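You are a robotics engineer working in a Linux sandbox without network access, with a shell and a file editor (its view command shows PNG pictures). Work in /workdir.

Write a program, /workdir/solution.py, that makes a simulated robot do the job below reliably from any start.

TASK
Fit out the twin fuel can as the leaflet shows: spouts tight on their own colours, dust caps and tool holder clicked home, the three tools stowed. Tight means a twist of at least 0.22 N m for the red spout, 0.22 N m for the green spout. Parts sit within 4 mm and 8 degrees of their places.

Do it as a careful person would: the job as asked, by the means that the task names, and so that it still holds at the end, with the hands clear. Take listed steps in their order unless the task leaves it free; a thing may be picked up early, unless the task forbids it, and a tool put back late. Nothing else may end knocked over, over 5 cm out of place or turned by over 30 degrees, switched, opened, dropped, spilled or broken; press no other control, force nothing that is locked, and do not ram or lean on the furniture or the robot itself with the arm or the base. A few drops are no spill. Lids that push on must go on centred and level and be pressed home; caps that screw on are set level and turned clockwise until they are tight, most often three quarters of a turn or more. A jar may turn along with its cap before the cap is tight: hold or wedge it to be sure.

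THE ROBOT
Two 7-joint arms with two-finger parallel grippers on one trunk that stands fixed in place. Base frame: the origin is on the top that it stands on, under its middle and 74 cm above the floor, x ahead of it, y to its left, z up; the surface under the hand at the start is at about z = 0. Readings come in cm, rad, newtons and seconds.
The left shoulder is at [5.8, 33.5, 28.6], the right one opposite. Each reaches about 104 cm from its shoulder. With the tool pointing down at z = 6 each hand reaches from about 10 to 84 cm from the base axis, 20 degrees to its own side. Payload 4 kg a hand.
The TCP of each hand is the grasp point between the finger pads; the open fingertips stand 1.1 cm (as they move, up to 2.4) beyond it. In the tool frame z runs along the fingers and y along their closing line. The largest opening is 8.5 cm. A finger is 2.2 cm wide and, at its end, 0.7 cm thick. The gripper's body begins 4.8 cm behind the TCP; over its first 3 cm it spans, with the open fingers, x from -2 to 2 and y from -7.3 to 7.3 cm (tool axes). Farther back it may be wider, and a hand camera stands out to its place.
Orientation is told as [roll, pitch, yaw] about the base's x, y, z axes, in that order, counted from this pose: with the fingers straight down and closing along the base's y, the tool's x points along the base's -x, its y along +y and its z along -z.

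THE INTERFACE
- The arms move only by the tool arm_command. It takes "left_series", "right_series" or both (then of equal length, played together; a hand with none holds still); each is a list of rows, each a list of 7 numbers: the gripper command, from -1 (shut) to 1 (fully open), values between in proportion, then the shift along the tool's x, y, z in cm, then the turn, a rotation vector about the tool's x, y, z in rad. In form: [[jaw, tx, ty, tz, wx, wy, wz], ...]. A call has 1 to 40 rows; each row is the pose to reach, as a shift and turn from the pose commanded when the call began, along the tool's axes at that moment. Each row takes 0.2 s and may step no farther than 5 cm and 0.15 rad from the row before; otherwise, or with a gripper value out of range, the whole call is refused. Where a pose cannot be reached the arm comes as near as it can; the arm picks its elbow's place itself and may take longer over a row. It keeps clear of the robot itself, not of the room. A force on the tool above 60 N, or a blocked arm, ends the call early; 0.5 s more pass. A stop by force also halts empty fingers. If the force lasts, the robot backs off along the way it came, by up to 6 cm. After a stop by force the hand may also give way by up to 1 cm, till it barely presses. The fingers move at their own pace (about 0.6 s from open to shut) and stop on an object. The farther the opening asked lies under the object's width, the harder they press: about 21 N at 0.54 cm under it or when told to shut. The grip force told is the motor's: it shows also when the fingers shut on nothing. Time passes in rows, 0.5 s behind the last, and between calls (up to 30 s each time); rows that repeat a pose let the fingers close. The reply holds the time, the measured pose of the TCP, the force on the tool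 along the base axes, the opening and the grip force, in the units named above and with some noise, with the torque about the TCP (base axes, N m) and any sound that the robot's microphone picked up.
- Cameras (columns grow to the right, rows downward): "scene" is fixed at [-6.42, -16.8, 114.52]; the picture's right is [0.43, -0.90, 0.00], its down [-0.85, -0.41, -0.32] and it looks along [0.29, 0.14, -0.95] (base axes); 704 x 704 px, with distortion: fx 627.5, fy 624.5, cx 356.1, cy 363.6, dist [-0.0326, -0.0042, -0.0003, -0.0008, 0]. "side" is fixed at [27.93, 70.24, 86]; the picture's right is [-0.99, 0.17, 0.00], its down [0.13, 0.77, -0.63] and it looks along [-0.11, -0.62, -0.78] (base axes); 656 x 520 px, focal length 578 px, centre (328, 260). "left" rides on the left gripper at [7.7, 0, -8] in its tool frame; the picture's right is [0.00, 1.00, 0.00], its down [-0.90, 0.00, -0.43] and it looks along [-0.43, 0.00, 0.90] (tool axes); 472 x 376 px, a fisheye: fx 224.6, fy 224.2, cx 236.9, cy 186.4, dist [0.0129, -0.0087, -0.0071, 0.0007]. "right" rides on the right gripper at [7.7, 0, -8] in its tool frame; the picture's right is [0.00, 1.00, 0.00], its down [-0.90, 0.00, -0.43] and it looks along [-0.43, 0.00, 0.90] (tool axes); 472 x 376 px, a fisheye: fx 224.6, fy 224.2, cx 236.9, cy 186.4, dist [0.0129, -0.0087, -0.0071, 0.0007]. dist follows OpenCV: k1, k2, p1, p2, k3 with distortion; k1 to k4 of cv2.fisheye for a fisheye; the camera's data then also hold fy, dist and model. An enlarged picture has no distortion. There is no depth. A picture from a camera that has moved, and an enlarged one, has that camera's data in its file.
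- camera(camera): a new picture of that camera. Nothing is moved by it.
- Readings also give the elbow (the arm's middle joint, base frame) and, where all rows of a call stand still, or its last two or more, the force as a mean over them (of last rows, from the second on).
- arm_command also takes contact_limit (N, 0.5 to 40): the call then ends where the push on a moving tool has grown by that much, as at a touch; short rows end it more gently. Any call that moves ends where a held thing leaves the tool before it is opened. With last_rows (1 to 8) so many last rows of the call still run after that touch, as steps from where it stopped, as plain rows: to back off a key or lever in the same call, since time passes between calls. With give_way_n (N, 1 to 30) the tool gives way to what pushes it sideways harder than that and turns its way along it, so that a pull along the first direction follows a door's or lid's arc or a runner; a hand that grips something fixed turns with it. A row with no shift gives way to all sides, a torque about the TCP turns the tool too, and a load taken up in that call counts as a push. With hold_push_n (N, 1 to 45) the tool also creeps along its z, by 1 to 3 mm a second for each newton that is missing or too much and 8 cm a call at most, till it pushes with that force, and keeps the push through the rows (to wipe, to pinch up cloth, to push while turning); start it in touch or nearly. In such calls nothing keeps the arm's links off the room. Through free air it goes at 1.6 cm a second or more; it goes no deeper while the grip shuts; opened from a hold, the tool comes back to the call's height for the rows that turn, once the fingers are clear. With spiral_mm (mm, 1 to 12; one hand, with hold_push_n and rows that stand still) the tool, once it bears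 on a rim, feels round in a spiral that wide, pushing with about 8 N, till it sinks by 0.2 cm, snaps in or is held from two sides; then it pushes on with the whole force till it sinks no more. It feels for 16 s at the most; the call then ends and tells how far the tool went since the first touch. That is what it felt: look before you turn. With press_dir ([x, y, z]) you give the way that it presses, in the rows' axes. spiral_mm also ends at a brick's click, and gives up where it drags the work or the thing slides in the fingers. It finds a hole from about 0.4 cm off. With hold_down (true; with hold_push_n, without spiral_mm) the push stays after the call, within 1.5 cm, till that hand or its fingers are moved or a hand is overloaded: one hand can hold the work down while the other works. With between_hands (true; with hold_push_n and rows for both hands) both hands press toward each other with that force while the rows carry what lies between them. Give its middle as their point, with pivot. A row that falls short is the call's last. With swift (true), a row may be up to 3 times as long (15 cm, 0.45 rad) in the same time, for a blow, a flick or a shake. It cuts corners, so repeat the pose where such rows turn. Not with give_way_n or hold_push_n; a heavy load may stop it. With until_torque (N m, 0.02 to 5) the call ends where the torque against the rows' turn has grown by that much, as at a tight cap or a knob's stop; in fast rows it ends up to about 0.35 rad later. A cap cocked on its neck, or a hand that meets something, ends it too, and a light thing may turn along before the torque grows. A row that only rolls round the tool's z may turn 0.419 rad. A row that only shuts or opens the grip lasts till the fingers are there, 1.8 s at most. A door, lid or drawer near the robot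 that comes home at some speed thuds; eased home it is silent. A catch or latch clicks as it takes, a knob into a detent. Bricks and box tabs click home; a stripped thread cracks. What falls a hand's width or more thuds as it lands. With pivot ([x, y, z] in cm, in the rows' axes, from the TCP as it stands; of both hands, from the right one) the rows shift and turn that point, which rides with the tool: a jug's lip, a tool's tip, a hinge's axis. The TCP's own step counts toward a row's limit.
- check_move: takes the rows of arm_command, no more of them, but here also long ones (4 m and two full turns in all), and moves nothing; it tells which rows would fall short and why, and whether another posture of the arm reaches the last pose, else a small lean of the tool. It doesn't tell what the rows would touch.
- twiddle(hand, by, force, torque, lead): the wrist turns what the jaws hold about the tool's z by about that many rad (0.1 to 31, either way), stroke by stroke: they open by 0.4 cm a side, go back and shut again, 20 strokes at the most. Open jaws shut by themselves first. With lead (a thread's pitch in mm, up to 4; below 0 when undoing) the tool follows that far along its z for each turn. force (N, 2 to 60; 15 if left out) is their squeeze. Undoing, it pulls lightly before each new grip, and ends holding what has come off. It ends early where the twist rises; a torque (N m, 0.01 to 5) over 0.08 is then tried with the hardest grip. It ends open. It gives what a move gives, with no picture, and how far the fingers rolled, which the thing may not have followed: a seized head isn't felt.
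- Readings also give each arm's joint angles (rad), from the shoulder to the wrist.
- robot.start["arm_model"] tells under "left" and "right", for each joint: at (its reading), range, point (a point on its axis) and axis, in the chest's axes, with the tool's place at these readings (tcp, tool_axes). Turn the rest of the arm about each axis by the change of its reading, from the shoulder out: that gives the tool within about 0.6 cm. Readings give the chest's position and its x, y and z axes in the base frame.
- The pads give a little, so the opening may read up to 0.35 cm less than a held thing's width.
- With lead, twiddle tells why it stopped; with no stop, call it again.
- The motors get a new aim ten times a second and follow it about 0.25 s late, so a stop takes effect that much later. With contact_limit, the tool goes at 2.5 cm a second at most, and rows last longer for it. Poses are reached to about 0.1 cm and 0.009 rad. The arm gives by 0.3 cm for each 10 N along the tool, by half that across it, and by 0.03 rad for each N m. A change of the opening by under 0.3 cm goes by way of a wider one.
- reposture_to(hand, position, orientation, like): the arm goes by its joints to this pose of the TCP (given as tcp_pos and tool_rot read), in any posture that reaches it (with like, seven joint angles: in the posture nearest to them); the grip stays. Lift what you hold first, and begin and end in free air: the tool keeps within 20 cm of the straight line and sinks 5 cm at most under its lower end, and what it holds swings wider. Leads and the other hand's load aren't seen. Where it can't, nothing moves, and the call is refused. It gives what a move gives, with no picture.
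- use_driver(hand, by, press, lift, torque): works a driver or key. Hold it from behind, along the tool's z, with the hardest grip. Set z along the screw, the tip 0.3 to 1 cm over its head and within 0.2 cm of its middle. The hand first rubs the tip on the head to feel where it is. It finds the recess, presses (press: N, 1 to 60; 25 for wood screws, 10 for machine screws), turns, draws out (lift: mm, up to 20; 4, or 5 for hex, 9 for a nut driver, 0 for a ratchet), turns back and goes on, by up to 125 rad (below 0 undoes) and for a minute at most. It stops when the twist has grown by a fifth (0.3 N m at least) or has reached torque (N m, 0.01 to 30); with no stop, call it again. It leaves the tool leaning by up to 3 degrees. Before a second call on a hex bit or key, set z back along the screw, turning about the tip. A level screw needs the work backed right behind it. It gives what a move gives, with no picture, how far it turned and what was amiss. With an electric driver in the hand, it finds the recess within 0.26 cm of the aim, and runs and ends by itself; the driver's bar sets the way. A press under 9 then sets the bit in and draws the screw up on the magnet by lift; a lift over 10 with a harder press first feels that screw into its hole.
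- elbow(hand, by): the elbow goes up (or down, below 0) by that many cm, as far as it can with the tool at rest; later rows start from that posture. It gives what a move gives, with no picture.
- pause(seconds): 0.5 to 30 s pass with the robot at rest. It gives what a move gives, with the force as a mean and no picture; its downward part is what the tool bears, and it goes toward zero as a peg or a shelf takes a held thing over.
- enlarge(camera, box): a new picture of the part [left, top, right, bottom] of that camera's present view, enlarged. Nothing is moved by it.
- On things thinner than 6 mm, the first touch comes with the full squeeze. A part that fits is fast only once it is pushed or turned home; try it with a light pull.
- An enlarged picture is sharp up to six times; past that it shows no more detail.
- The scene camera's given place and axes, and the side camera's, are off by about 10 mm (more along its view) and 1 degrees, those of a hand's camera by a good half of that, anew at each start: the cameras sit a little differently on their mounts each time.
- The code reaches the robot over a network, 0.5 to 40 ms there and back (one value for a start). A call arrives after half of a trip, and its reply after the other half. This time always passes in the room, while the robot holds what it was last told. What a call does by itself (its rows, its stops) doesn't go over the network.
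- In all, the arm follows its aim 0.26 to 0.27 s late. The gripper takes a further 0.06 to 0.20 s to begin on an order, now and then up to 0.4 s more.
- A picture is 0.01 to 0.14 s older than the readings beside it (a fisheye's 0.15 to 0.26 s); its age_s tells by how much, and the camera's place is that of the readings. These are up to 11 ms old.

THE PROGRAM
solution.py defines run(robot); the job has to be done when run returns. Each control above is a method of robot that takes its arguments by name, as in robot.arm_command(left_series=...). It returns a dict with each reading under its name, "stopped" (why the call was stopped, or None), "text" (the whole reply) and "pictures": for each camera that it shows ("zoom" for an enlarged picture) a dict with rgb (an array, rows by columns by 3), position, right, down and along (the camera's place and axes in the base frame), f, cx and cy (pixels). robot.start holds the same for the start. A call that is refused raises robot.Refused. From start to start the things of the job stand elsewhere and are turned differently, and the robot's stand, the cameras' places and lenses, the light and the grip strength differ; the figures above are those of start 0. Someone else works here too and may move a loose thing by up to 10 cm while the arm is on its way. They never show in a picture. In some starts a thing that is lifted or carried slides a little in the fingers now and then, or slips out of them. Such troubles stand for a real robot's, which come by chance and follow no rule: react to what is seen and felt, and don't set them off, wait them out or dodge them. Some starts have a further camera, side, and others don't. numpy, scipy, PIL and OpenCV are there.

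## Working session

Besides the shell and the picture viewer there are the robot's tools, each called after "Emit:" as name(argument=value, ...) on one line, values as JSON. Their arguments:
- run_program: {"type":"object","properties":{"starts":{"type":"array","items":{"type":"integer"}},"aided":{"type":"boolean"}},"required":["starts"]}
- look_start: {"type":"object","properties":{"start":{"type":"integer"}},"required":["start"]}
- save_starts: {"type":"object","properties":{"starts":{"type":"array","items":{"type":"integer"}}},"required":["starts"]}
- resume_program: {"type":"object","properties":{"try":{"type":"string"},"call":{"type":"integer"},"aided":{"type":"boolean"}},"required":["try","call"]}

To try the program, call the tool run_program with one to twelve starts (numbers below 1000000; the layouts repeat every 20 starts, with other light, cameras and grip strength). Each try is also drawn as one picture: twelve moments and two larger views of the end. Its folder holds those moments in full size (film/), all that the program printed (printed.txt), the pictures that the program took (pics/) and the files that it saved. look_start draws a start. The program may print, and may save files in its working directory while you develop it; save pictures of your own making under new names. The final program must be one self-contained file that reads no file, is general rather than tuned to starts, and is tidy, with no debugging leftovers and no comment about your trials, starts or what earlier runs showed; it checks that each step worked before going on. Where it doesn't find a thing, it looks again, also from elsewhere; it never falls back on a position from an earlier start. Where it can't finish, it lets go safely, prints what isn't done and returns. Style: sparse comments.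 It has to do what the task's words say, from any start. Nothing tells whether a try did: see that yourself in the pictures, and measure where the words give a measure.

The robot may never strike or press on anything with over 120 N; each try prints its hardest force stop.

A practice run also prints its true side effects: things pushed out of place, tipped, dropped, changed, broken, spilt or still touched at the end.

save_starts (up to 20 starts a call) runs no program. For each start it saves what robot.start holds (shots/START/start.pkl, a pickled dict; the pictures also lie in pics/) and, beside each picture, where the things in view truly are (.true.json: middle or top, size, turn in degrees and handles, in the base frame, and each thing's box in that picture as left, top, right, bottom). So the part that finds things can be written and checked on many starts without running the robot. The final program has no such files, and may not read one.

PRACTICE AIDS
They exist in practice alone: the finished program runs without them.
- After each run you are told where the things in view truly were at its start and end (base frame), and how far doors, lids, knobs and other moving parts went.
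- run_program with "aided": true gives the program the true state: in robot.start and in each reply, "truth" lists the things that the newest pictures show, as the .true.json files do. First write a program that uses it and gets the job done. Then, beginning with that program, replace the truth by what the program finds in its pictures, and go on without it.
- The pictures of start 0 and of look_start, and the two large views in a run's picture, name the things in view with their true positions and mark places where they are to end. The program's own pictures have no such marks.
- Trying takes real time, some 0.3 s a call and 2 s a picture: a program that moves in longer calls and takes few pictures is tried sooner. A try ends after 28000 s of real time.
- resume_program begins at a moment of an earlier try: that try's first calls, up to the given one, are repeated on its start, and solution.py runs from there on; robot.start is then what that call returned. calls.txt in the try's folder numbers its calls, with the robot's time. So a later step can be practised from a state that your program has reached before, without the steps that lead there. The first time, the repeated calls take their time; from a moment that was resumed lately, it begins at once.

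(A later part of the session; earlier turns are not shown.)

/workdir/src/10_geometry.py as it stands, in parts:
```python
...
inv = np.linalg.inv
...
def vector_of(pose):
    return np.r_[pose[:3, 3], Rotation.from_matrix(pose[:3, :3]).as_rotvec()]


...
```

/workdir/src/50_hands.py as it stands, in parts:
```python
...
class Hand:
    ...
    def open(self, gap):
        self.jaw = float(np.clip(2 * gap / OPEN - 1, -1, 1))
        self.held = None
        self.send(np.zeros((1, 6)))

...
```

```bash
cd /workdir && cat dev/phys.py dev/rec.py dev/world.py dev/lib.py dev/build.py dev/truth.py dev/e1.py dev/e2.py dev/e3.py dev/e4.py dev/mont.py
```

```text
np.set_printoptions(precision=3, suppress=True, linewidth=170)
def extra(r):
    return [l for l in r['text'].split('\n') if l and not any(l.startswith(k) for k in ('left_', 'right_', 'chest', 'clock', 'truth', 'head')) and 'joints allow' not in l]
class Spy:
    def __init__(s, robot): s.r = robot; s.start = robot.start; s.Refused = robot.Refused; s.n = 0; s.loud = False
    def __getattr__(s, name):
        def f(**kw):
            r = getattr(s.r, name)(**kw); s.n += 1; s.last = r
            ex = [e[:200] for e in extra(r)] if name not in ('camera', 'enlarge') else []
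            if ex: print('   #%d %s' % (s.n, name), ex)
            return r
        return f
class Lab:
    def __init__(s, robot):
        s.r = Spy(robot); s.T = truth_things(s.truth(robot.start) if 'arm_model' in robot.start and robot.start['clock'] == 0 else s.truth({'truth': s.r.camera(camera='scene')['truth'] + s.r.camera(camera='side')['truth']})); s.room = Room(s.T)
        leaf = s.by('leaflet'); s.room.wall = leaf[0].pose[0, 3] + 11.9 if leaf else 70
        s.L, s.R = Hand(s.r, s.room, 'left', 1), Hand(s.r, s.room, 'right', -1); s.L.other, s.R.other = s.R, s.L
    def truth(s, r): return list({(t['name'], tuple(t['centre'])): t for t in r['truth']}.values())
    def by(s, n): return [t for t in s.T if n in t.name]
    def tell(s, *names):
        ts = s.truth(s.r.camera(camera='scene')) + s.truth(s.r.camera(camera='side'))
        for t in {(t['name'], tuple(t['centre'])): t for t in ts}.values():
            if any(n in t['name'] for n in names): print('   truth', t['name'], t['centre'], t['yaw'], t['tilt'])
    def say(s, tag, h): print('#%d' % s.r.n, tag, h.pose[:3, 3], 'F', h.force, 'T', h.torque, 'gap', h.gap, s.r.last[h.name + '_grasp_force'], '' if not h.held else h.held_pose()[:3, 3])
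    def snap(s, h, name, box=(150, 130, 322, 302)):
        z = s.r.enlarge(camera=h.name, box=list(box))['pictures']['zoom']; cv2.imwrite(name + '.png', z['rgb'][::-1, ::-1, ::-1])
    def plan(s, th, goal, up, G=None):
        G = G or grips_of(th.shape); best = (np.inf,)
        for h in (s.L, s.R):
            a = reaches(h, th, spins_of(th.shape, th.pose), G, (2.0, 1.1), 7)
            b = reaches(h, th, spins_of(th.shape, shift(z=up) @ goal), G, (0.9,), 8)
            for g, x, y in zip(G, a, b):
                if x and y and g.cost + x.cost + y.cost < best[0]: best = (g.cost + x.cost + y.cost, h, g, x, y)
        return best[1:]
    def pick(s, h, th, g, a):
        h.other.park(); h.open(a.opening); h.travel(a.joints)
        h.glide(shift(z=1.5) @ a.pose); h.settle(shift(z=1.5) @ a.pose, within=0.06)
        h.move(a.pose, 0.4, contact_limit=8); h.settle(a.pose); h.shut(); s.say('grip ' + th.name, h)
        h.width = h.gap; h.held = th; h.hold = inv(g.pose); th.pose = None
        h.rise(7); h.rest(); s.say('lift', h)
    def over(s, h, b, goal, height):
        h.travel(b.joints)
        for z in (height + 1.5, height + 0.5, height):
            aim = aligned(h.held_pose(), shift(z=z) @ goal) if h.held.shape.round else shift(z=z) @ goal
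            h.glide(aim @ inv(h.hold), 0.8)
        h.settle(aim @ inv(h.hold), h.hold[:3, 3]); s.say('over', h)
    def down(s, h, d, **kw):
        h.move(shift(z=-d) @ h.pose, 0.2, **kw); s.say('down', h)
    def release(s, h, goal):
        th = h.held; h.open(h.width + 1.0); s.say('open', h); th.pose = goal; h.rise(7)
def plan2(s, th, goal, up, high):
    G = grips_of(th.shape); opts = []
    A = {h: reaches(h, th, spins_of(th.shape, th.pose), G, (2.0, 1.1), 7) for h in (s.L, s.R)}
    B = {h: reaches(h, th, spins_of(th.shape, shift(z=up) @ goal), G, (0.9,), high) for h in (s.L, s.R)}
    for h in (s.L, s.R):
        for g, a in zip(G, A[h]):
            for k, b in zip(G, B[h.other]):
                if a and b: opts.append((g.cost + a.cost + k.cost + b.cost + 2 * k.lean ** 2, h, g, a, k, b))
    opts.sort(key=lambda o: o[0])
    for c, h, g, a, k, b in opts:
        takes = passable(th.shape, g, k)
        m = len(takes) and meeting(h, h.other, g.pose, takes)
        if m: return c, h, g, a, k, b, m
import pickle
def run(robot):
    b = Lab(robot); out = []
    def keep(tag, h, v, **k):
        out.append(dict(tag=tag, hand=h.name, rgb=v.rgb, f=v.focal, c=v.centre, given=v.given, tool=v.tool, balls=v.robot_balls, gap=h.gap, **k))
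    stations = {'right': [(42, -22), (28, -32), (14, -12), (30, -4)], 'left': [(28, 12), (14, 24), (30, 40), (48, 30), (46, 4)]}
    b.L.park()
    can = b.by('twin')[0]; C = can.pose
    for h in (b.R, b.L):
        for x, y in stations[h.name]:
            q, c = h.viewpoints(np.array([x + 2, y, 0.]), np.array([[x, y, 50.]])); h.travel(q[0]); h.rest()
            v = h.picture(circle(31, 0, x + 2, y, 12)[:, :3]); keep('survey', h, v)
        for eye in ([[40, 12, 50], [44, 20, 27]] if h is b.L else [[36, -22, 48]]):
            target = np.array([66., eye[1], 20]); q, c = h.viewpoints(target, np.array([eye], float))
            if np.isfinite(c[0]): h.travel(q[0]); h.rest(); keep('wall', h, h.picture(target + grid([-6, 6], [-14, 14], [-18, 14])))
        target = C[:3, 3] + [0, 0, 17]; necks = carry(C, grid([-13.3, 13.3], [-7, 7], [16]))
        for d, slant, az in ((32, 0.1, 0), (22, 0.55, 0), (22, 0.55, 2.1), (22, 0.55, 4.2)):
            a = az + span(0.8, 0.4); eyes = target + d * np.c_[np.sin(slant) * np.cos(a), np.sin(slant) * np.sin(a), np.cos(slant) + 0 * a]
            q, c = h.viewpoints(target, eyes); c += 0.3 * np.abs(a - az)
            if not np.isfinite(c.min()): print('no view', h.name, d, az); continue
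            h.travel(q[c.argmin()]); h.rest(); keep('can', h, h.picture(necks))
        for th in b.T:
            if th.shape in (CAN, BLUE_TRAY, TOOL_TRAY, LEAFLET_DEV) or (th.middle()[1] > -3) != (h is b.L): continue
            target = th.middle(); a = ring_of(8); eyes = target + 26 * np.c_[np.sin(.4) * np.cos(a), np.sin(.4) * np.sin(a), np.cos(.4) + 0 * a]
            q, c = h.viewpoints(target, eyes)
            if not np.isfinite(c.min()): print('no view', th.name); continue
            h.travel(q[c.argmin()]); h.rest(); keep(th.name, h, h.picture(carry(th.pose, th.shape.corners)))
        h.park()
    end = b.truth({'truth': robot.camera(camera='scene')['truth'] + robot.camera(camera='side')['truth']})
    pickle.dump(dict(views=out, lens={h.name: h.lens.__dict__ for h in (b.L, b.R)}, truth=b.truth(robot.start), end=end), open('rec.pkl', 'wb'))
def truth_pose(t):
    """dev only: model pose from a truth entry"""
    c = np.array(t['centre'], float); yaw = np.radians(t['yaw']); n = t['name']
    if n == 'twin fuel can': return shift(c[0], c[1], 0) @ turn('z', yaw) @ shift(0, 1.0, 0)
    if n == 'tool holder': return shift(*c) @ turn('z', yaw) @ shift(0, -0.45, -4.9)
    if n == 'pocket wedge': return shift(*c) @ turn('z', yaw) @ turn('x', np.radians(t['tilt'])) @ shift(z=-5.5)
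    if n == 'timber crayon': return shift(*c) @ turn('z', yaw) @ turn('x', -np.radians(t['tilt'])) @ shift(z=-5.25)
    if n == 'black plug spanner': return shift(*c) @ turn('z', yaw) @ turn('x', np.radians(t['tilt'])) @ shift(0.48, 0, -8.05)
    if 'tray' in n or 'leaflet' in n: return shift(c[0], c[1], 0) @ turn('z', yaw)
    return shift(c[0], c[1], c[2] - t['size'][2] / 2)
LEAFLET_DEV = Shape([block((-21, 21), (-9.7 + 3.2 * k, 9.7), (0, 4.5 * (k + 1))) for k in range(6)])
SHAPE_OF = {'twin fuel can': CAN, 'sealing ring': RING, 'neck strainer': STRAINER, 'pocket wedge': WEDGE, 'timber crayon': CRAYON,
            'black plug spanner': SPANNER, 'red spout': SPOUT, 'green spout': SPOUT, 'red dust cap': CAP, 'green dust cap': CAP,
            'tool holder': HOLDER, 'blue fittings tray': BLUE_TRAY, 'beige tool tray': TOOL_TRAY, 'fuel can leaflet': LEAFLET_DEV}
def truth_things(ts):
    out = []
    for t in ts:
        th = Thing(t['name'], SHAPE_OF[t['name']]); th.pose = truth_pose(t); out.append(th)
    return out
import glob
_src = ''.join(open(p).read() + '\n' for p in sorted(glob.glob('/workdir/src/*.py')))
open('/tmp/lib_src.py', 'w').write(_src)
exec(compile(_src, '/tmp/lib_src.py', 'exec'))
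np.set_printoptions(precision=3, suppress=True, linewidth=170)
import sys, glob
parts = sorted(glob.glob('/workdir/src/*.py')) + sys.argv[1:]
text = ''.join(open(p).read().rstrip('\n') + '\n\n\n' for p in parts).rstrip('\n') + '\n'
open('/workdir/solution.py', 'w').write(text)
print(len(text.split('\n')), 'lines')
import json, glob, pickle, numpy as np
def things(s):
    out = {}
    for f in sorted(glob.glob(f'/workdir/shots/{s}/pics/*.true.json')):
        for t in json.load(open(f))['things']:
            out[(t['name'], tuple(t['centre']))] = t
    return list(out.values())
if __name__ == '__main__':
    ab = {'twin fuel can':'can','sealing ring':'ring','neck strainer':'str','pocket wedge':'wed','timber crayon':'cray','black plug spanner':'span','red spout':'Rs','green spout':'Gs','red dust cap':'Rc','green dust cap':'Gc','tool holder':'hold','blue fittings tray':'BT','beige tool tray':'TT','fuel can leaflet':'leaf'}
    for s in range(20):
        T = sorted(things(s), key=lambda t: list(ab).index(t['name']) if t['name'] in ab else 99)
        print(s, ' '.join(f"{ab.get(t['name'],t['name'])}({t['centre'][0]:.0f},{t['centre'][1]:.0f}" + (f";{t['yaw']:.0f}" if ab.get(t['name']) in ('can','hold','BT','TT','wed','cray','span','leaf') else '') + ')' for t in T))
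def run(robot):
    b = Lab(robot); C = b.by('twin')[0].pose
    for th, goal, up, high in ((b.by('ring')[0], C @ shift(-9.2, 0, 16.7), 0.8, 2.8), (b.by('strainer')[0], C @ shift(-9.2, 0, 16.35), 0.8, 3.1)):
        h, g, a, c = b.plan(th, goal, up); print(th.name, h.name, g.lean)
        b.pick(h, th, g, a); b.over(h, c, goal, high); b.snap(h, th.name + '1')
        b.down(h, high + 0.3, contact_limit=4); b.snap(h, th.name + '2'); b.release(h, goal); b.snap(h, th.name + '3'); b.tell(th.name, 'twin')
    th = b.by('red spout')[0]; goal = C @ shift(-9.2, 0, 17.3)
    h, g, a, c = b.plan(th, goal, 0); print(th.name, h.name, g.lean)
    b.pick(h, th, g, a); b.snap(h, 'spout0'); b.over(h, c, goal, 3.0); b.snap(h, 'spout1')
    b.down(h, 3.5, contact_limit=4); b.snap(h, 'spout2'); b.tell('red spout', 'twin'); print(h.joints)
def run(robot):
    b = Lab(robot); o = b.L; o.jaw = -1.0
    a = o.joints.copy(); g = np.array([0.57, 0.528, -0.596, 1.171, 0.287, 1.522, 1.504])
    def to(q):
        pose = forward(1, q)[2]; angles = Rotation.from_matrix((pose @ DOWN)[:3, :3]).as_euler("xyz")
        t0 = 491
        try:
            r = o.call("reposture_to", hand='left', position=pose[:3, 3].tolist(), orientation=angles.tolist(), like=q.tolist()); print('ok', o.joints - q, o.pose[:3, 3], r['clock'] - t0); return True
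        except Trouble as e: print(e, pose[:3, 3])
    print(forward(1, np.linspace(a, g, 9))[2][:, :3, 3])
    for u in (1, 0.9, 0.75, 0.5, 0.25):
        if to(a + u * (g - a)): break
    for v in (1, (1 + u) / 2, 1): to(a + v * (g - a))
    to(a); to(g)
def run(robot):
    b = Lab(robot); h = b.R; h.open(3.6); h.rise(8); h.park()
    b = Lab(robot); b.L.read(h.robot.last); b.R.read(h.robot.last)
    C = b.by('twin')[0].pose; sp = b.by('red spout')[0].pose
    th = b.by('red dust')[0]; goal = sp @ shift(z=8.45)
    h, g, a, c = b.plan(th, goal, 0.3); print(th.name, h.name, g.lean)
    b.pick(h, th, g, a); b.over(h, c, goal, 1.9); b.snap(h, 'cap1')
    b.down(h, 2.2, contact_limit=4); b.snap(h, 'cap2')
    for f in (5, 10, 15, 20, 25, 30):
        h.send(np.zeros((5, 6)), hold_push_n=f); b.say('push %d' % f, h)
    b.snap(h, 'cap3'); b.release(h, goal); b.snap(h, 'cap4'); b.tell('red dust', 'twin')
    th = b.by('holder')[0]; goal = C @ HOLDER_SEAT
    h, g, a, c = b.plan(th, goal, 0.3); print(th.name, h.name, g.lean)
    b.pick(h, th, g, a); b.over(h, c, goal, 7.0); b.snap(h, 'hold1', (86, 60, 386, 360))
    b.down(h, 7.3, contact_limit=4); b.snap(h, 'hold2', (86, 60, 386, 360)); b.tell('holder', 'twin')
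def run(robot):
    b = Lab(robot); h = b.R; h.open(4.4); h.rise(8); h.park()
    b = Lab(robot); b.L.read(h.robot.last); b.R.read(h.robot.last)
    H = shift(37.22, -6.19, 8.5) @ turn('z', np.radians(30)); b.by('holder')[0].pose = H
    for th, goal in ((b.by('wedge')[0], H @ shift(0, 0, 2.1)), (b.by('crayon')[0], H @ shift(4.5, 0, 1.8)), (b.by('spanner')[0], H @ shift(-4.5, 0, 0.3))):
        high = 18.3 - goal[2, 3] + 0.3
        c, h, g, a, k, r, (qa, qb, take) = plan2(b, th, goal, 0.3, high + 3); o = h.other
        b.pick(h, th, g, a); b.snap(h, th.name + '0', (106, 100, 366, 360))
        h.travel(qa); o.open(k.width + 2); o.travel(qb)
        aim = h.held_pose() @ take
        o.glide(aim @ shift(z=-2.5)); o.settle(aim @ shift(z=-2.5), within=0.06); b.snap(o, th.name + '1', (106, 100, 366, 360))
        o.move(aim, 0.4, contact_limit=6); o.settle(aim); o.shut(); b.say('take', o); b.say('give', h)
        o.width = o.gap; o.held = th; o.hold = inv(take)
        h.open(g.width + 2); h.glide(h.pose @ BACK); h.park(); b.snap(o, th.name + '2', (106, 100, 366, 360))
        b.over(o, r, goal, high); b.snap(o, th.name + '3', (106, 100, 366, 360))
        b.down(o, 7.5, contact_limit=4); b.down(o, 4, contact_limit=4); b.snap(o, th.name + '4', (106, 100, 366, 360))
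        b.release(o, goal); b.tell(th.name)
    o.park()
import sys
from PIL import Image
out=sys.argv[1]; cols=int(sys.argv[2]); sc=float(sys.argv[3]); fs=sys.argv[4:]
ims=[Image.open(f).convert('RGB') for f in fs]
ims=[i.resize((int(i.width*sc),int(i.height*sc)),Image.LANCZOS) for i in ims]
w=max(i.width for i in ims); h=max(i.height for i in ims)
M=Image.new('RGB',(cols*w,((len(ims)+cols-1)//cols)*h))
for k,i in enumerate(ims): M.paste(i,((k%cols)*w,(k//cols)*h))
M.save(out)
```

View /workdir/start0/pics/000_scene.png

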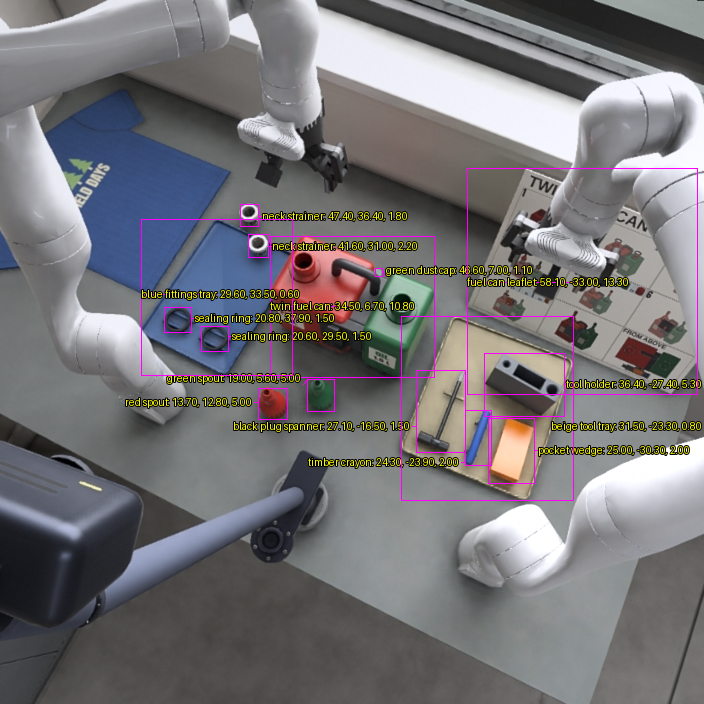

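```bash
cd /workdir && python dev/truth.py && cat > dev/recs.py <<'EOF'
import pickle, glob
def rec_paths():
    return sorted(glob.glob('/workdir/runs/02[45]_start*/rec.pkl'))
def load(s):
    return pickle.load(open(glob.glob(f'/workdir/runs/02[45]_start{s}/rec.pkl')[0], 'rb'))
STARTS = [10, 12, 20, 23, 26, 28, 31, 33, 35, 36, 37, 39]
EOF
cd dev && python - <<'EOF'
from recs import *
import cv2, numpy as np
r = load(20)
print([(v['tag'], v['hand'], v['rgb'].shape, round(v['f'])) for v in r['views']])
ims = [cv2.resize(v['rgb'], (400,400), interpolation=cv2.INTER_AREA) for v in r['views'] if v['tag'] in ('survey','wall')]
while len(ims)%4: ims.append(ims[0]*0)
M = np.vstack([np.hstack(ims[i:i+4]) for i in range(0,len(ims),4)])
cv2.imwrite('/tmp/m.png', M[:,:,::-1])
EOF
```

```text
0 can(34,7;-89) ring(21,38) ring(21,30) str(47,36) str(42,31) wed(25,-30;-87) cray(24,-24;-87) span(27,-16;-87) Rs(14,13) Gs(19,6) Rc(46,-4) Gc(47,7) hold(36,-27;-96) BT(30,34;-91) TT(32,-23;-87) leaf(58,-33;-90)
1 can(33,1;30) ring(28,32) ring(28,23) str(45,20) str(17,34) wed(30,-36;-90) cray(29,-30;-90) span(32,-22;-90) Rs(58,8) Gs(55,37) Rc(48,35) Gc(62,22) hold(47,-31;-90) BT(37,28;-90) TT(37,-30;-90) leaf(63,-38;-90)
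2 can(46,3;175) ring(28,32) ring(28,23) str(56,35) str(18,28) wed(30,-34;-92) cray(29,-28;-92) span(33,-21;-92) Rs(46,29) Gs(22,11) Rc(51,16) Gc(53,26) hold(47,-30;-92) BT(37,28;-90) TT(37,-28;-92)
3 can(34,0;115) ring(18,32) ring(18,23) str(18,6) str(17,-12) wed(20,-37;-88) cray(20,-30;-88) span(22,-23;-88) Rs(26,35) Gs(15,12) Rc(35,39) Gc(26,24) hold(38,-28;-107) BT(27,28;-90) leaf(53,-38;-90)
4 can(25,-1;97) ring(18,32) ring(18,23) str(26,25) str(43,14) wed(20,-37;-91) cray(20,-30;-91) span(23,-23;-91) Rs(52,24) Gs(9,11) Rc(38,33) Gc(44,-8) hold(32,-36;87) BT(27,28;-90) TT(27,-30;-91) leaf(53,-36;-91)
5 can(24,11;33) ring(28,42) ring(28,33) str(57,41) str(34,38) wed(30,-26;-90) cray(29,-20;-90) span(33,-12;-90) Rs(43,42) Gs(65,36) Rc(22,32) Gc(56,13) hold(45,-25;-116) BT(37,38;-90) TT(37,-20;-90)
6 can(49,-10;-15) ring(23,27) ring(23,18) str(7,23) str(29,6) wed(25,-41;-89) cray(24,-35;-89) span(28,-28;-89) Rs(49,21) Gs(17,6) Rc(50,29) Gc(48,6) hold(38,-38;-179) BT(32,22;-90) TT(32,-34;-89) leaf(58,-43;-90)
7 can(51,4;-90) ring(20,37) ring(20,28) str(36,40) str(50,27) wed(25,-31;-90) cray(24,-25;-90) span(28,-17;-90) Rs(49,36) Gs(25,0) Rc(34,1) Gc(13,15) hold(42,-26;-90) BT(29,33;-85) TT(32,-24;-90) leaf(57,-32;-90)
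8 can(46,9;137) ring(28,42) ring(28,33) str(35,30) str(20,25) wed(30,-26;-90) cray(29,-20;-90) span(33,-12;-90) Rs(15,39) Gs(48,37) Rc(26,19) Gc(55,32) hold(47,-21;-90) BT(37,38;-90) TT(37,-20;-90) leaf(63,-28;-90)
9 can(25,0;20) ring(28,32) ring(28,23) str(24,16) str(15,40) wed(30,-35;-91) cray(29,-28;-91) span(33,-21;-91) Rs(55,36) Gs(55,11) Rc(55,21) Gc(52,26) hold(43,-32;-1) BT(37,28;-90) TT(37,-28;-91) leaf(63,-38;-90)
10 can(17,-0;-85) ring(28,32) ring(28,23) str(20,20) str(20,39) wed(30,-36;-90) cray(29,-30;-90) span(33,-22;-90) Rs(58,10) Gs(40,-1) Rc(45,25) Gc(36,21) hold(47,-31;-90) BT(37,28;-90) TT(37,-30;-90)
11 can(26,-5;-88) ring(18,27) ring(18,18) str(10,7) str(29,27) wed(20,-42;-90) cray(19,-36;-90) span(22,-29;-90) Rs(37,20) Gs(40,0) Rc(13,-2) Gc(45,8) hold(46,-12;-69) TT(27,-36;-90) leaf(53,-43;-90)
12 can(53,6;87) ring(23,37) ring(23,28) str(43,37) str(37,4) wed(25,-31;-90) cray(24,-25;-90) span(28,-17;-90) Rs(15,9) Gs(25,16) Rc(50,23) Gc(44,45) hold(14,-16;100) BT(32,32;-90) TT(32,-24;-90) leaf(58,-33;-90)
13 can(30,4;88) ring(28,37) ring(28,28) str(46,26) str(53,15) wed(30,-31;-90) cray(29,-25;-90) span(33,-17;-90) Rs(55,33) Gs(16,36) Rc(45,12) Gc(32,21) hold(42,-30;-102) BT(37,32;-90) TT(37,-24;-90) leaf(63,-33;-90)
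14 can(40,-3;4) ring(23,27) ring(23,18) str(16,35) str(39,18) wed(25,-41;-90) cray(24,-35;-90) span(28,-27;-90) Rs(52,17) Gs(50,26) Rc(4,23) Gc(22,8) hold(42,-36;-90) BT(32,22;-90) TT(32,-34;-90) leaf(58,-43;-90)
15 can(30,5;-89) ring(18,37) ring(18,28) str(10,24) str(30,39) wed(20,-31;-90) cray(19,-25;-90) span(22,-17;-90) Rs(43,18) Gs(14,17) Rc(29,44) Gc(45,40) hold(33,-31;144) BT(27,32;-90) leaf(53,-34;-89)
16 can(32,4;-85) ring(20,38) ring(20,30) str(57,13) str(18,10) wed(25,-31;-90) cray(24,-25;-90) span(28,-17;-90) Rs(17,18) Gs(50,36) Rc(44,12) Gc(50,12) hold(41,-28;-69) BT(29,34;-92) TT(32,-24;-90) leaf(58,-33;-90)
17 can(37,12;-87) ring(28,42) ring(28,33) str(18,36) str(54,39) wed(29,-27;-90) cray(29,-21;-90) span(32,-14;-90) Rs(41,44) Gs(54,7) Rc(24,20) Gc(37,36) hold(45,-26;104) BT(37,38;-90) TT(36,-21;-90) leaf(63,-28;-90)
18 can(20,1;-84) ring(28,32) ring(28,23) str(20,28) str(50,1) wed(30,-35;-88) cray(30,-29;-88) span(32,-22;-88) Rs(62,27) Gs(53,13) Rc(43,10) Gc(35,20) hold(39,-4;-4) BT(37,28;-90) TT(37,-29;-88)
19 can(40,-4;-79) ring(27,27) ring(26,19) str(39,27) str(39,20) wed(30,-42;-88) cray(30,-35;-88) span(32,-28;-88) Rs(56,-7) Gs(47,20) Rc(55,13) Gc(62,21) hold(44,-39;-68) BT(36,23;-91) TT(37,-35;-88)
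[('survey', 'right', (472, 472, 3), 242), ('survey', 'right', (472, 472, 3), 243), ('survey', 'right', (472, 472, 3), 243), ('survey', 'right', (472, 472, 3), 243), ('wall', 'right', (472, 472, 3), 313), ('can', 'right', (472, 472, 3), 369), ('can', 'right', (472, 472, 3), 165), ('can', 'right', (472, 472, 3), 284), ('can', 'right', (472, 472, 3), 171), ('pocket wedge', 'right', (472, 472, 3), 740), ('timber crayon', 'right', (472, 472, 3), 953), ('black plug spanner', 'right', (472, 472, 3), 536), ('red dust cap', 'right', (472, 472, 3), 1154), ('tool holder', 'right', (472, 472, 3), 609), ('survey', 'left', (472, 472, 3), 242), ('survey', 'left', (472, 472, 3), 242), ('survey', 'left', (472, 472, 3), 243), ('survey', 'left', (472, 472, 3), 242), ('survey', 'left', (472, 472, 3), 242), ('wall', 'left', (472, 472, 3), 297), ('wall', 'left', (472, 472, 3), 110), ('can', 'left', (472, 472, 3), 373), ('can', 'left', (472, 472, 3), 251), ('can', 'left', (472, 472, 3), 171), ('can', 'left', (472, 472, 3), 263), ('sealing ring', 'left', (472, 472, 3), 1152), ('neck strainer', 'left', (472, 472, 3), 1159), ('sealing ring', 'left', (472, 472, 3), 1154), ('neck strainer', 'left', (472, 472, 3), 1154), ('red spout', 'left', (472, 472, 3), 1070), ('green spout', 'left', (472, 472, 3), 924), ('green dust cap', 'left', (472, 472, 3), 1159)]
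```

View /tmp/m.png

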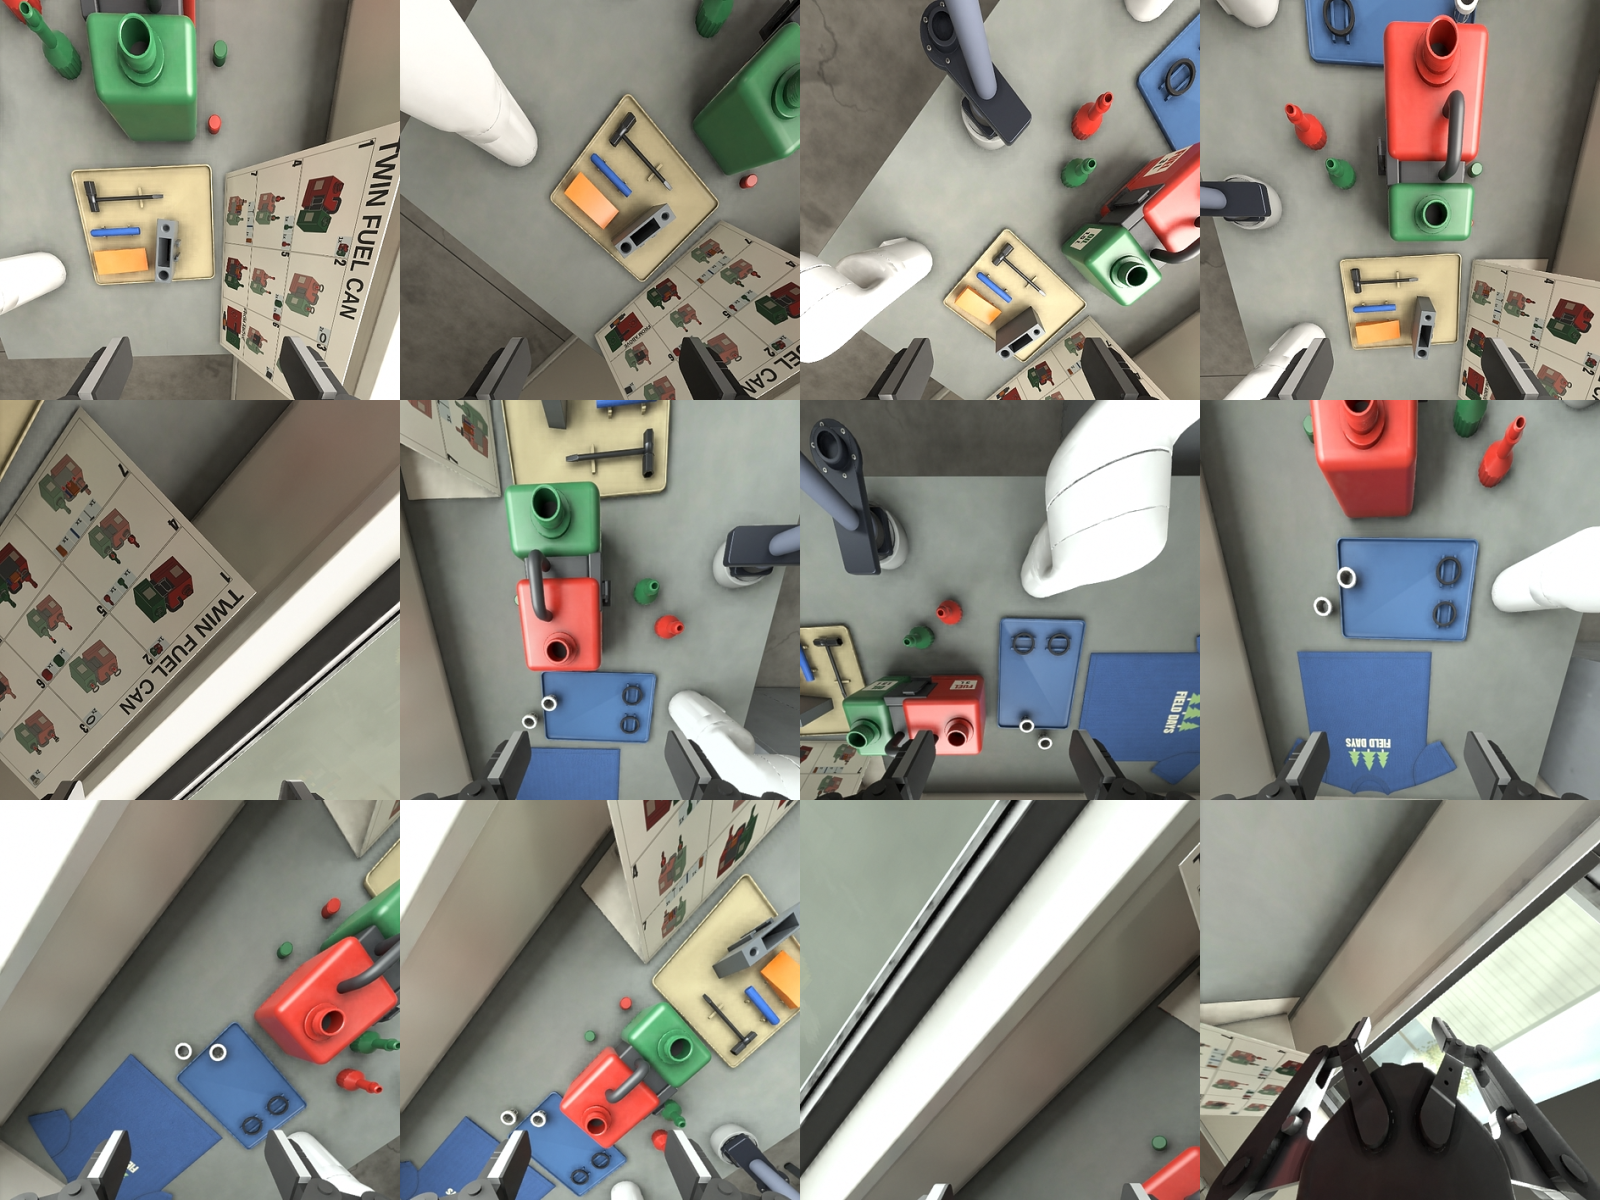

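```bash
cd /workdir && sed -n 1,87p dev/meas.py | head -60; cd dev && python - <<'EOF'
from lib import *
from recs import *
r = load(20)
for v in r['views'][:9]:
    print(v['tag'], vector_of(inv(r['lens'][v['hand']]['nominal']) @ inv(v['tool']) @ v['given']), v['c'], v['f'])
EOF
```

```text
import pickle, numpy as np, cv2
from scipy.spatial.transform import Rotation as Rot
from scipy.optimize import least_squares
from scipy.ndimage import gaussian_filter1d
np.set_printoptions(precision=3, suppress=True, linewidth=170)
def cam(p, d):
    A = np.stack([p['right'], p['down'], p['along']], 1); u,_,vt=np.linalg.svd(A); A=u@vt
    return p['position'] + A @ d[:3], A @ Rot.from_rotvec(d[3:]).as_matrix()
def proj(p, d, P):
    c, A = cam(p, d); X = (P - c) @ A
    return X[..., :2] / X[..., 2:] * p['f'] + [p['cx'], p['cy']]
def ray(p, d, uv):
    c, A = cam(p, d); v = A @ np.array([(uv[0]-p['cx'])/p['f'], (uv[1]-p['cy'])/p['f'], 1]); return c, v/np.linalg.norm(v)
def pose(x,y,z,yaw):
    T=np.eye(4); T[:3,:3]=Rot.from_euler('z',yaw).as_matrix(); T[:3,3]=x,y,z; return T
def circle(r,z,c=(0,0),n=60):
    a=np.arange(n)*2*np.pi/n
    return np.stack([c[0]+r*np.cos(a),c[1]+r*np.sin(a),z+0*a],1), np.stack([-np.sin(a),np.cos(a),0*a],1)
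def line(a,b,n=12):
    a,b=np.array(a,float),np.array(b,float); t=(np.arange(n)[:,None]+.5)/n
    return a+(b-a)*t, np.tile((b-a)/np.linalg.norm(b-a),(n,1))
def flank(r0,z0,r1,z1,eye,c=(0,0),n=10):
    e=eye[:2]-c; rho=np.hypot(*e); k=np.clip((r0+(r1-r0)/(z1-z0)*(eye[2]-z0))/rho,-1,1)
    out=[]
    for s in (1,-1):
        f=np.arctan2(e[1],e[0])+s*np.arccos(k); u=np.array([np.cos(f),np.sin(f)])
        out.append(line([*(c+r0*u),z0],[*(c+r1*u),z1],n))
    P,T=np.vstack([o[0] for o in out]),np.vstack([o[1] for o in out])
    return P,T
def visible(P,eye,solid):
    d=eye-P; d/=np.linalg.norm(d,axis=1)[:,None]
    t=np.concatenate([np.arange(0.12,2,0.06),np.arange(2,14,0.15)])
    return ~solid(P[:,None]+d[:,None]*t[None,:,None]).any(1)
def search(img,uv,nrm,rng,minmag=0.012):
    s=np.arange(-rng-3,rng+3.01,0.5); tn=np.stack([-nrm[:,1],nrm[:,0]],1); prof=0
    for k in (-1.5,0,1.5):
        G=(uv+k*tn)[:,None]+nrm[:,None]*s[None,:,None]
        prof=prof+cv2.remap(img,G[...,0].astype('f4'),G[...,1].astype('f4'),cv2.INTER_LINEAR,borderMode=cv2.BORDER_REPLICATE)/3
    g=np.linalg.norm(gaussian_filter1d(prof,1.6,axis=1,order=1),axis=2)*2
    pk=(g[:,1:-1]>g[:,:-2])&(g[:,1:-1]>=g[:,2:])&(abs(s[1:-1])<=rng)
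    sc=np.where(pk,np.sqrt(g[:,1:-1])*np.exp(-0.5*(s[1:-1]/(0.7*rng))**2),0); i=sc.argmax(1)+1; j=np.arange(len(uv))
    a,b,c=g[j,i-1],g[j,i],g[j,i+1]
    off=s[i]+0.25*(a-c)/(a-2*b+c-1e-9)
    h,w=img.shape[:2]
    return off,(b>minmag)&(sc.max(1)>0)&(uv[:,0]>3)&(uv[:,1]>3)&(uv[:,0]<w-4)&(uv[:,1]<h-4)
def load(f):
    p=pickle.load(open(f,'rb'))
    if isinstance(p,tuple): p=p[0]
    p['img']=np.sqrt(p['rgb'].astype('f4')/255); return p
def solve(X,sig,obs,ranges,hand=lambda p:'L',out='/tmp/v.png',cols=4,sc=1.0):
    """obs: list of (pic, posefn(X), edgesfn(X,eye), solidfn(X))"""
    keys=[k for k in X if sig.get(k,0)>0]; X0=dict(X)
    def D(X,p): return np.array([X[hand(p)+str(i)] for i in range(6)])
    def pts(X,o,eye=None):
        p,pf,ef,sf=o; T=pf(X)
        if eye is None: eye=(cam(p,D(X,p))[0]-T[:3,3])@T[:3,:3]
        E=ef(X,eye); P=np.vstack([e[0] for e in E]); Tn=np.vstack([e[1] for e in E])
        return P,Tn,T,eye
    for rng in ranges:
        M=[]
survey [ 0.023  0.049  0.01  -0.002  0.001  0.002] [240.8 345.7] 242.0
survey [-0.021  0.016 -0.019 -0.001  0.001  0.002] [239.5 346.5] 243.4
survey [ 0.004  0.019 -0.029 -0.001 -0.     0.001] [242.1 347. ] 243.3
survey [ 0.049  0.012 -0.013 -0.003  0.001  0.001] [242.1 347. ] 243.3
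wall [ 0.03   0.032  0.002 -0.002  0.    -0.   ] [211.4 382.5] 313.2
can [ 0.056  0.028  0.016 -0.001  0.001  0.   ] [232.7 417.2] 369.0
can [ 0.061  0.009  0.024 -0.     0.001  0.002] [117.9 353.8] 165.0
can [ 0.048  0.026  0.017 -0.001 -0.     0.001] [316.7 401.7] 283.9
can [-0.004  0.006 -0.012 -0.001  0.     0.001] [367. 367.] 171.2
```

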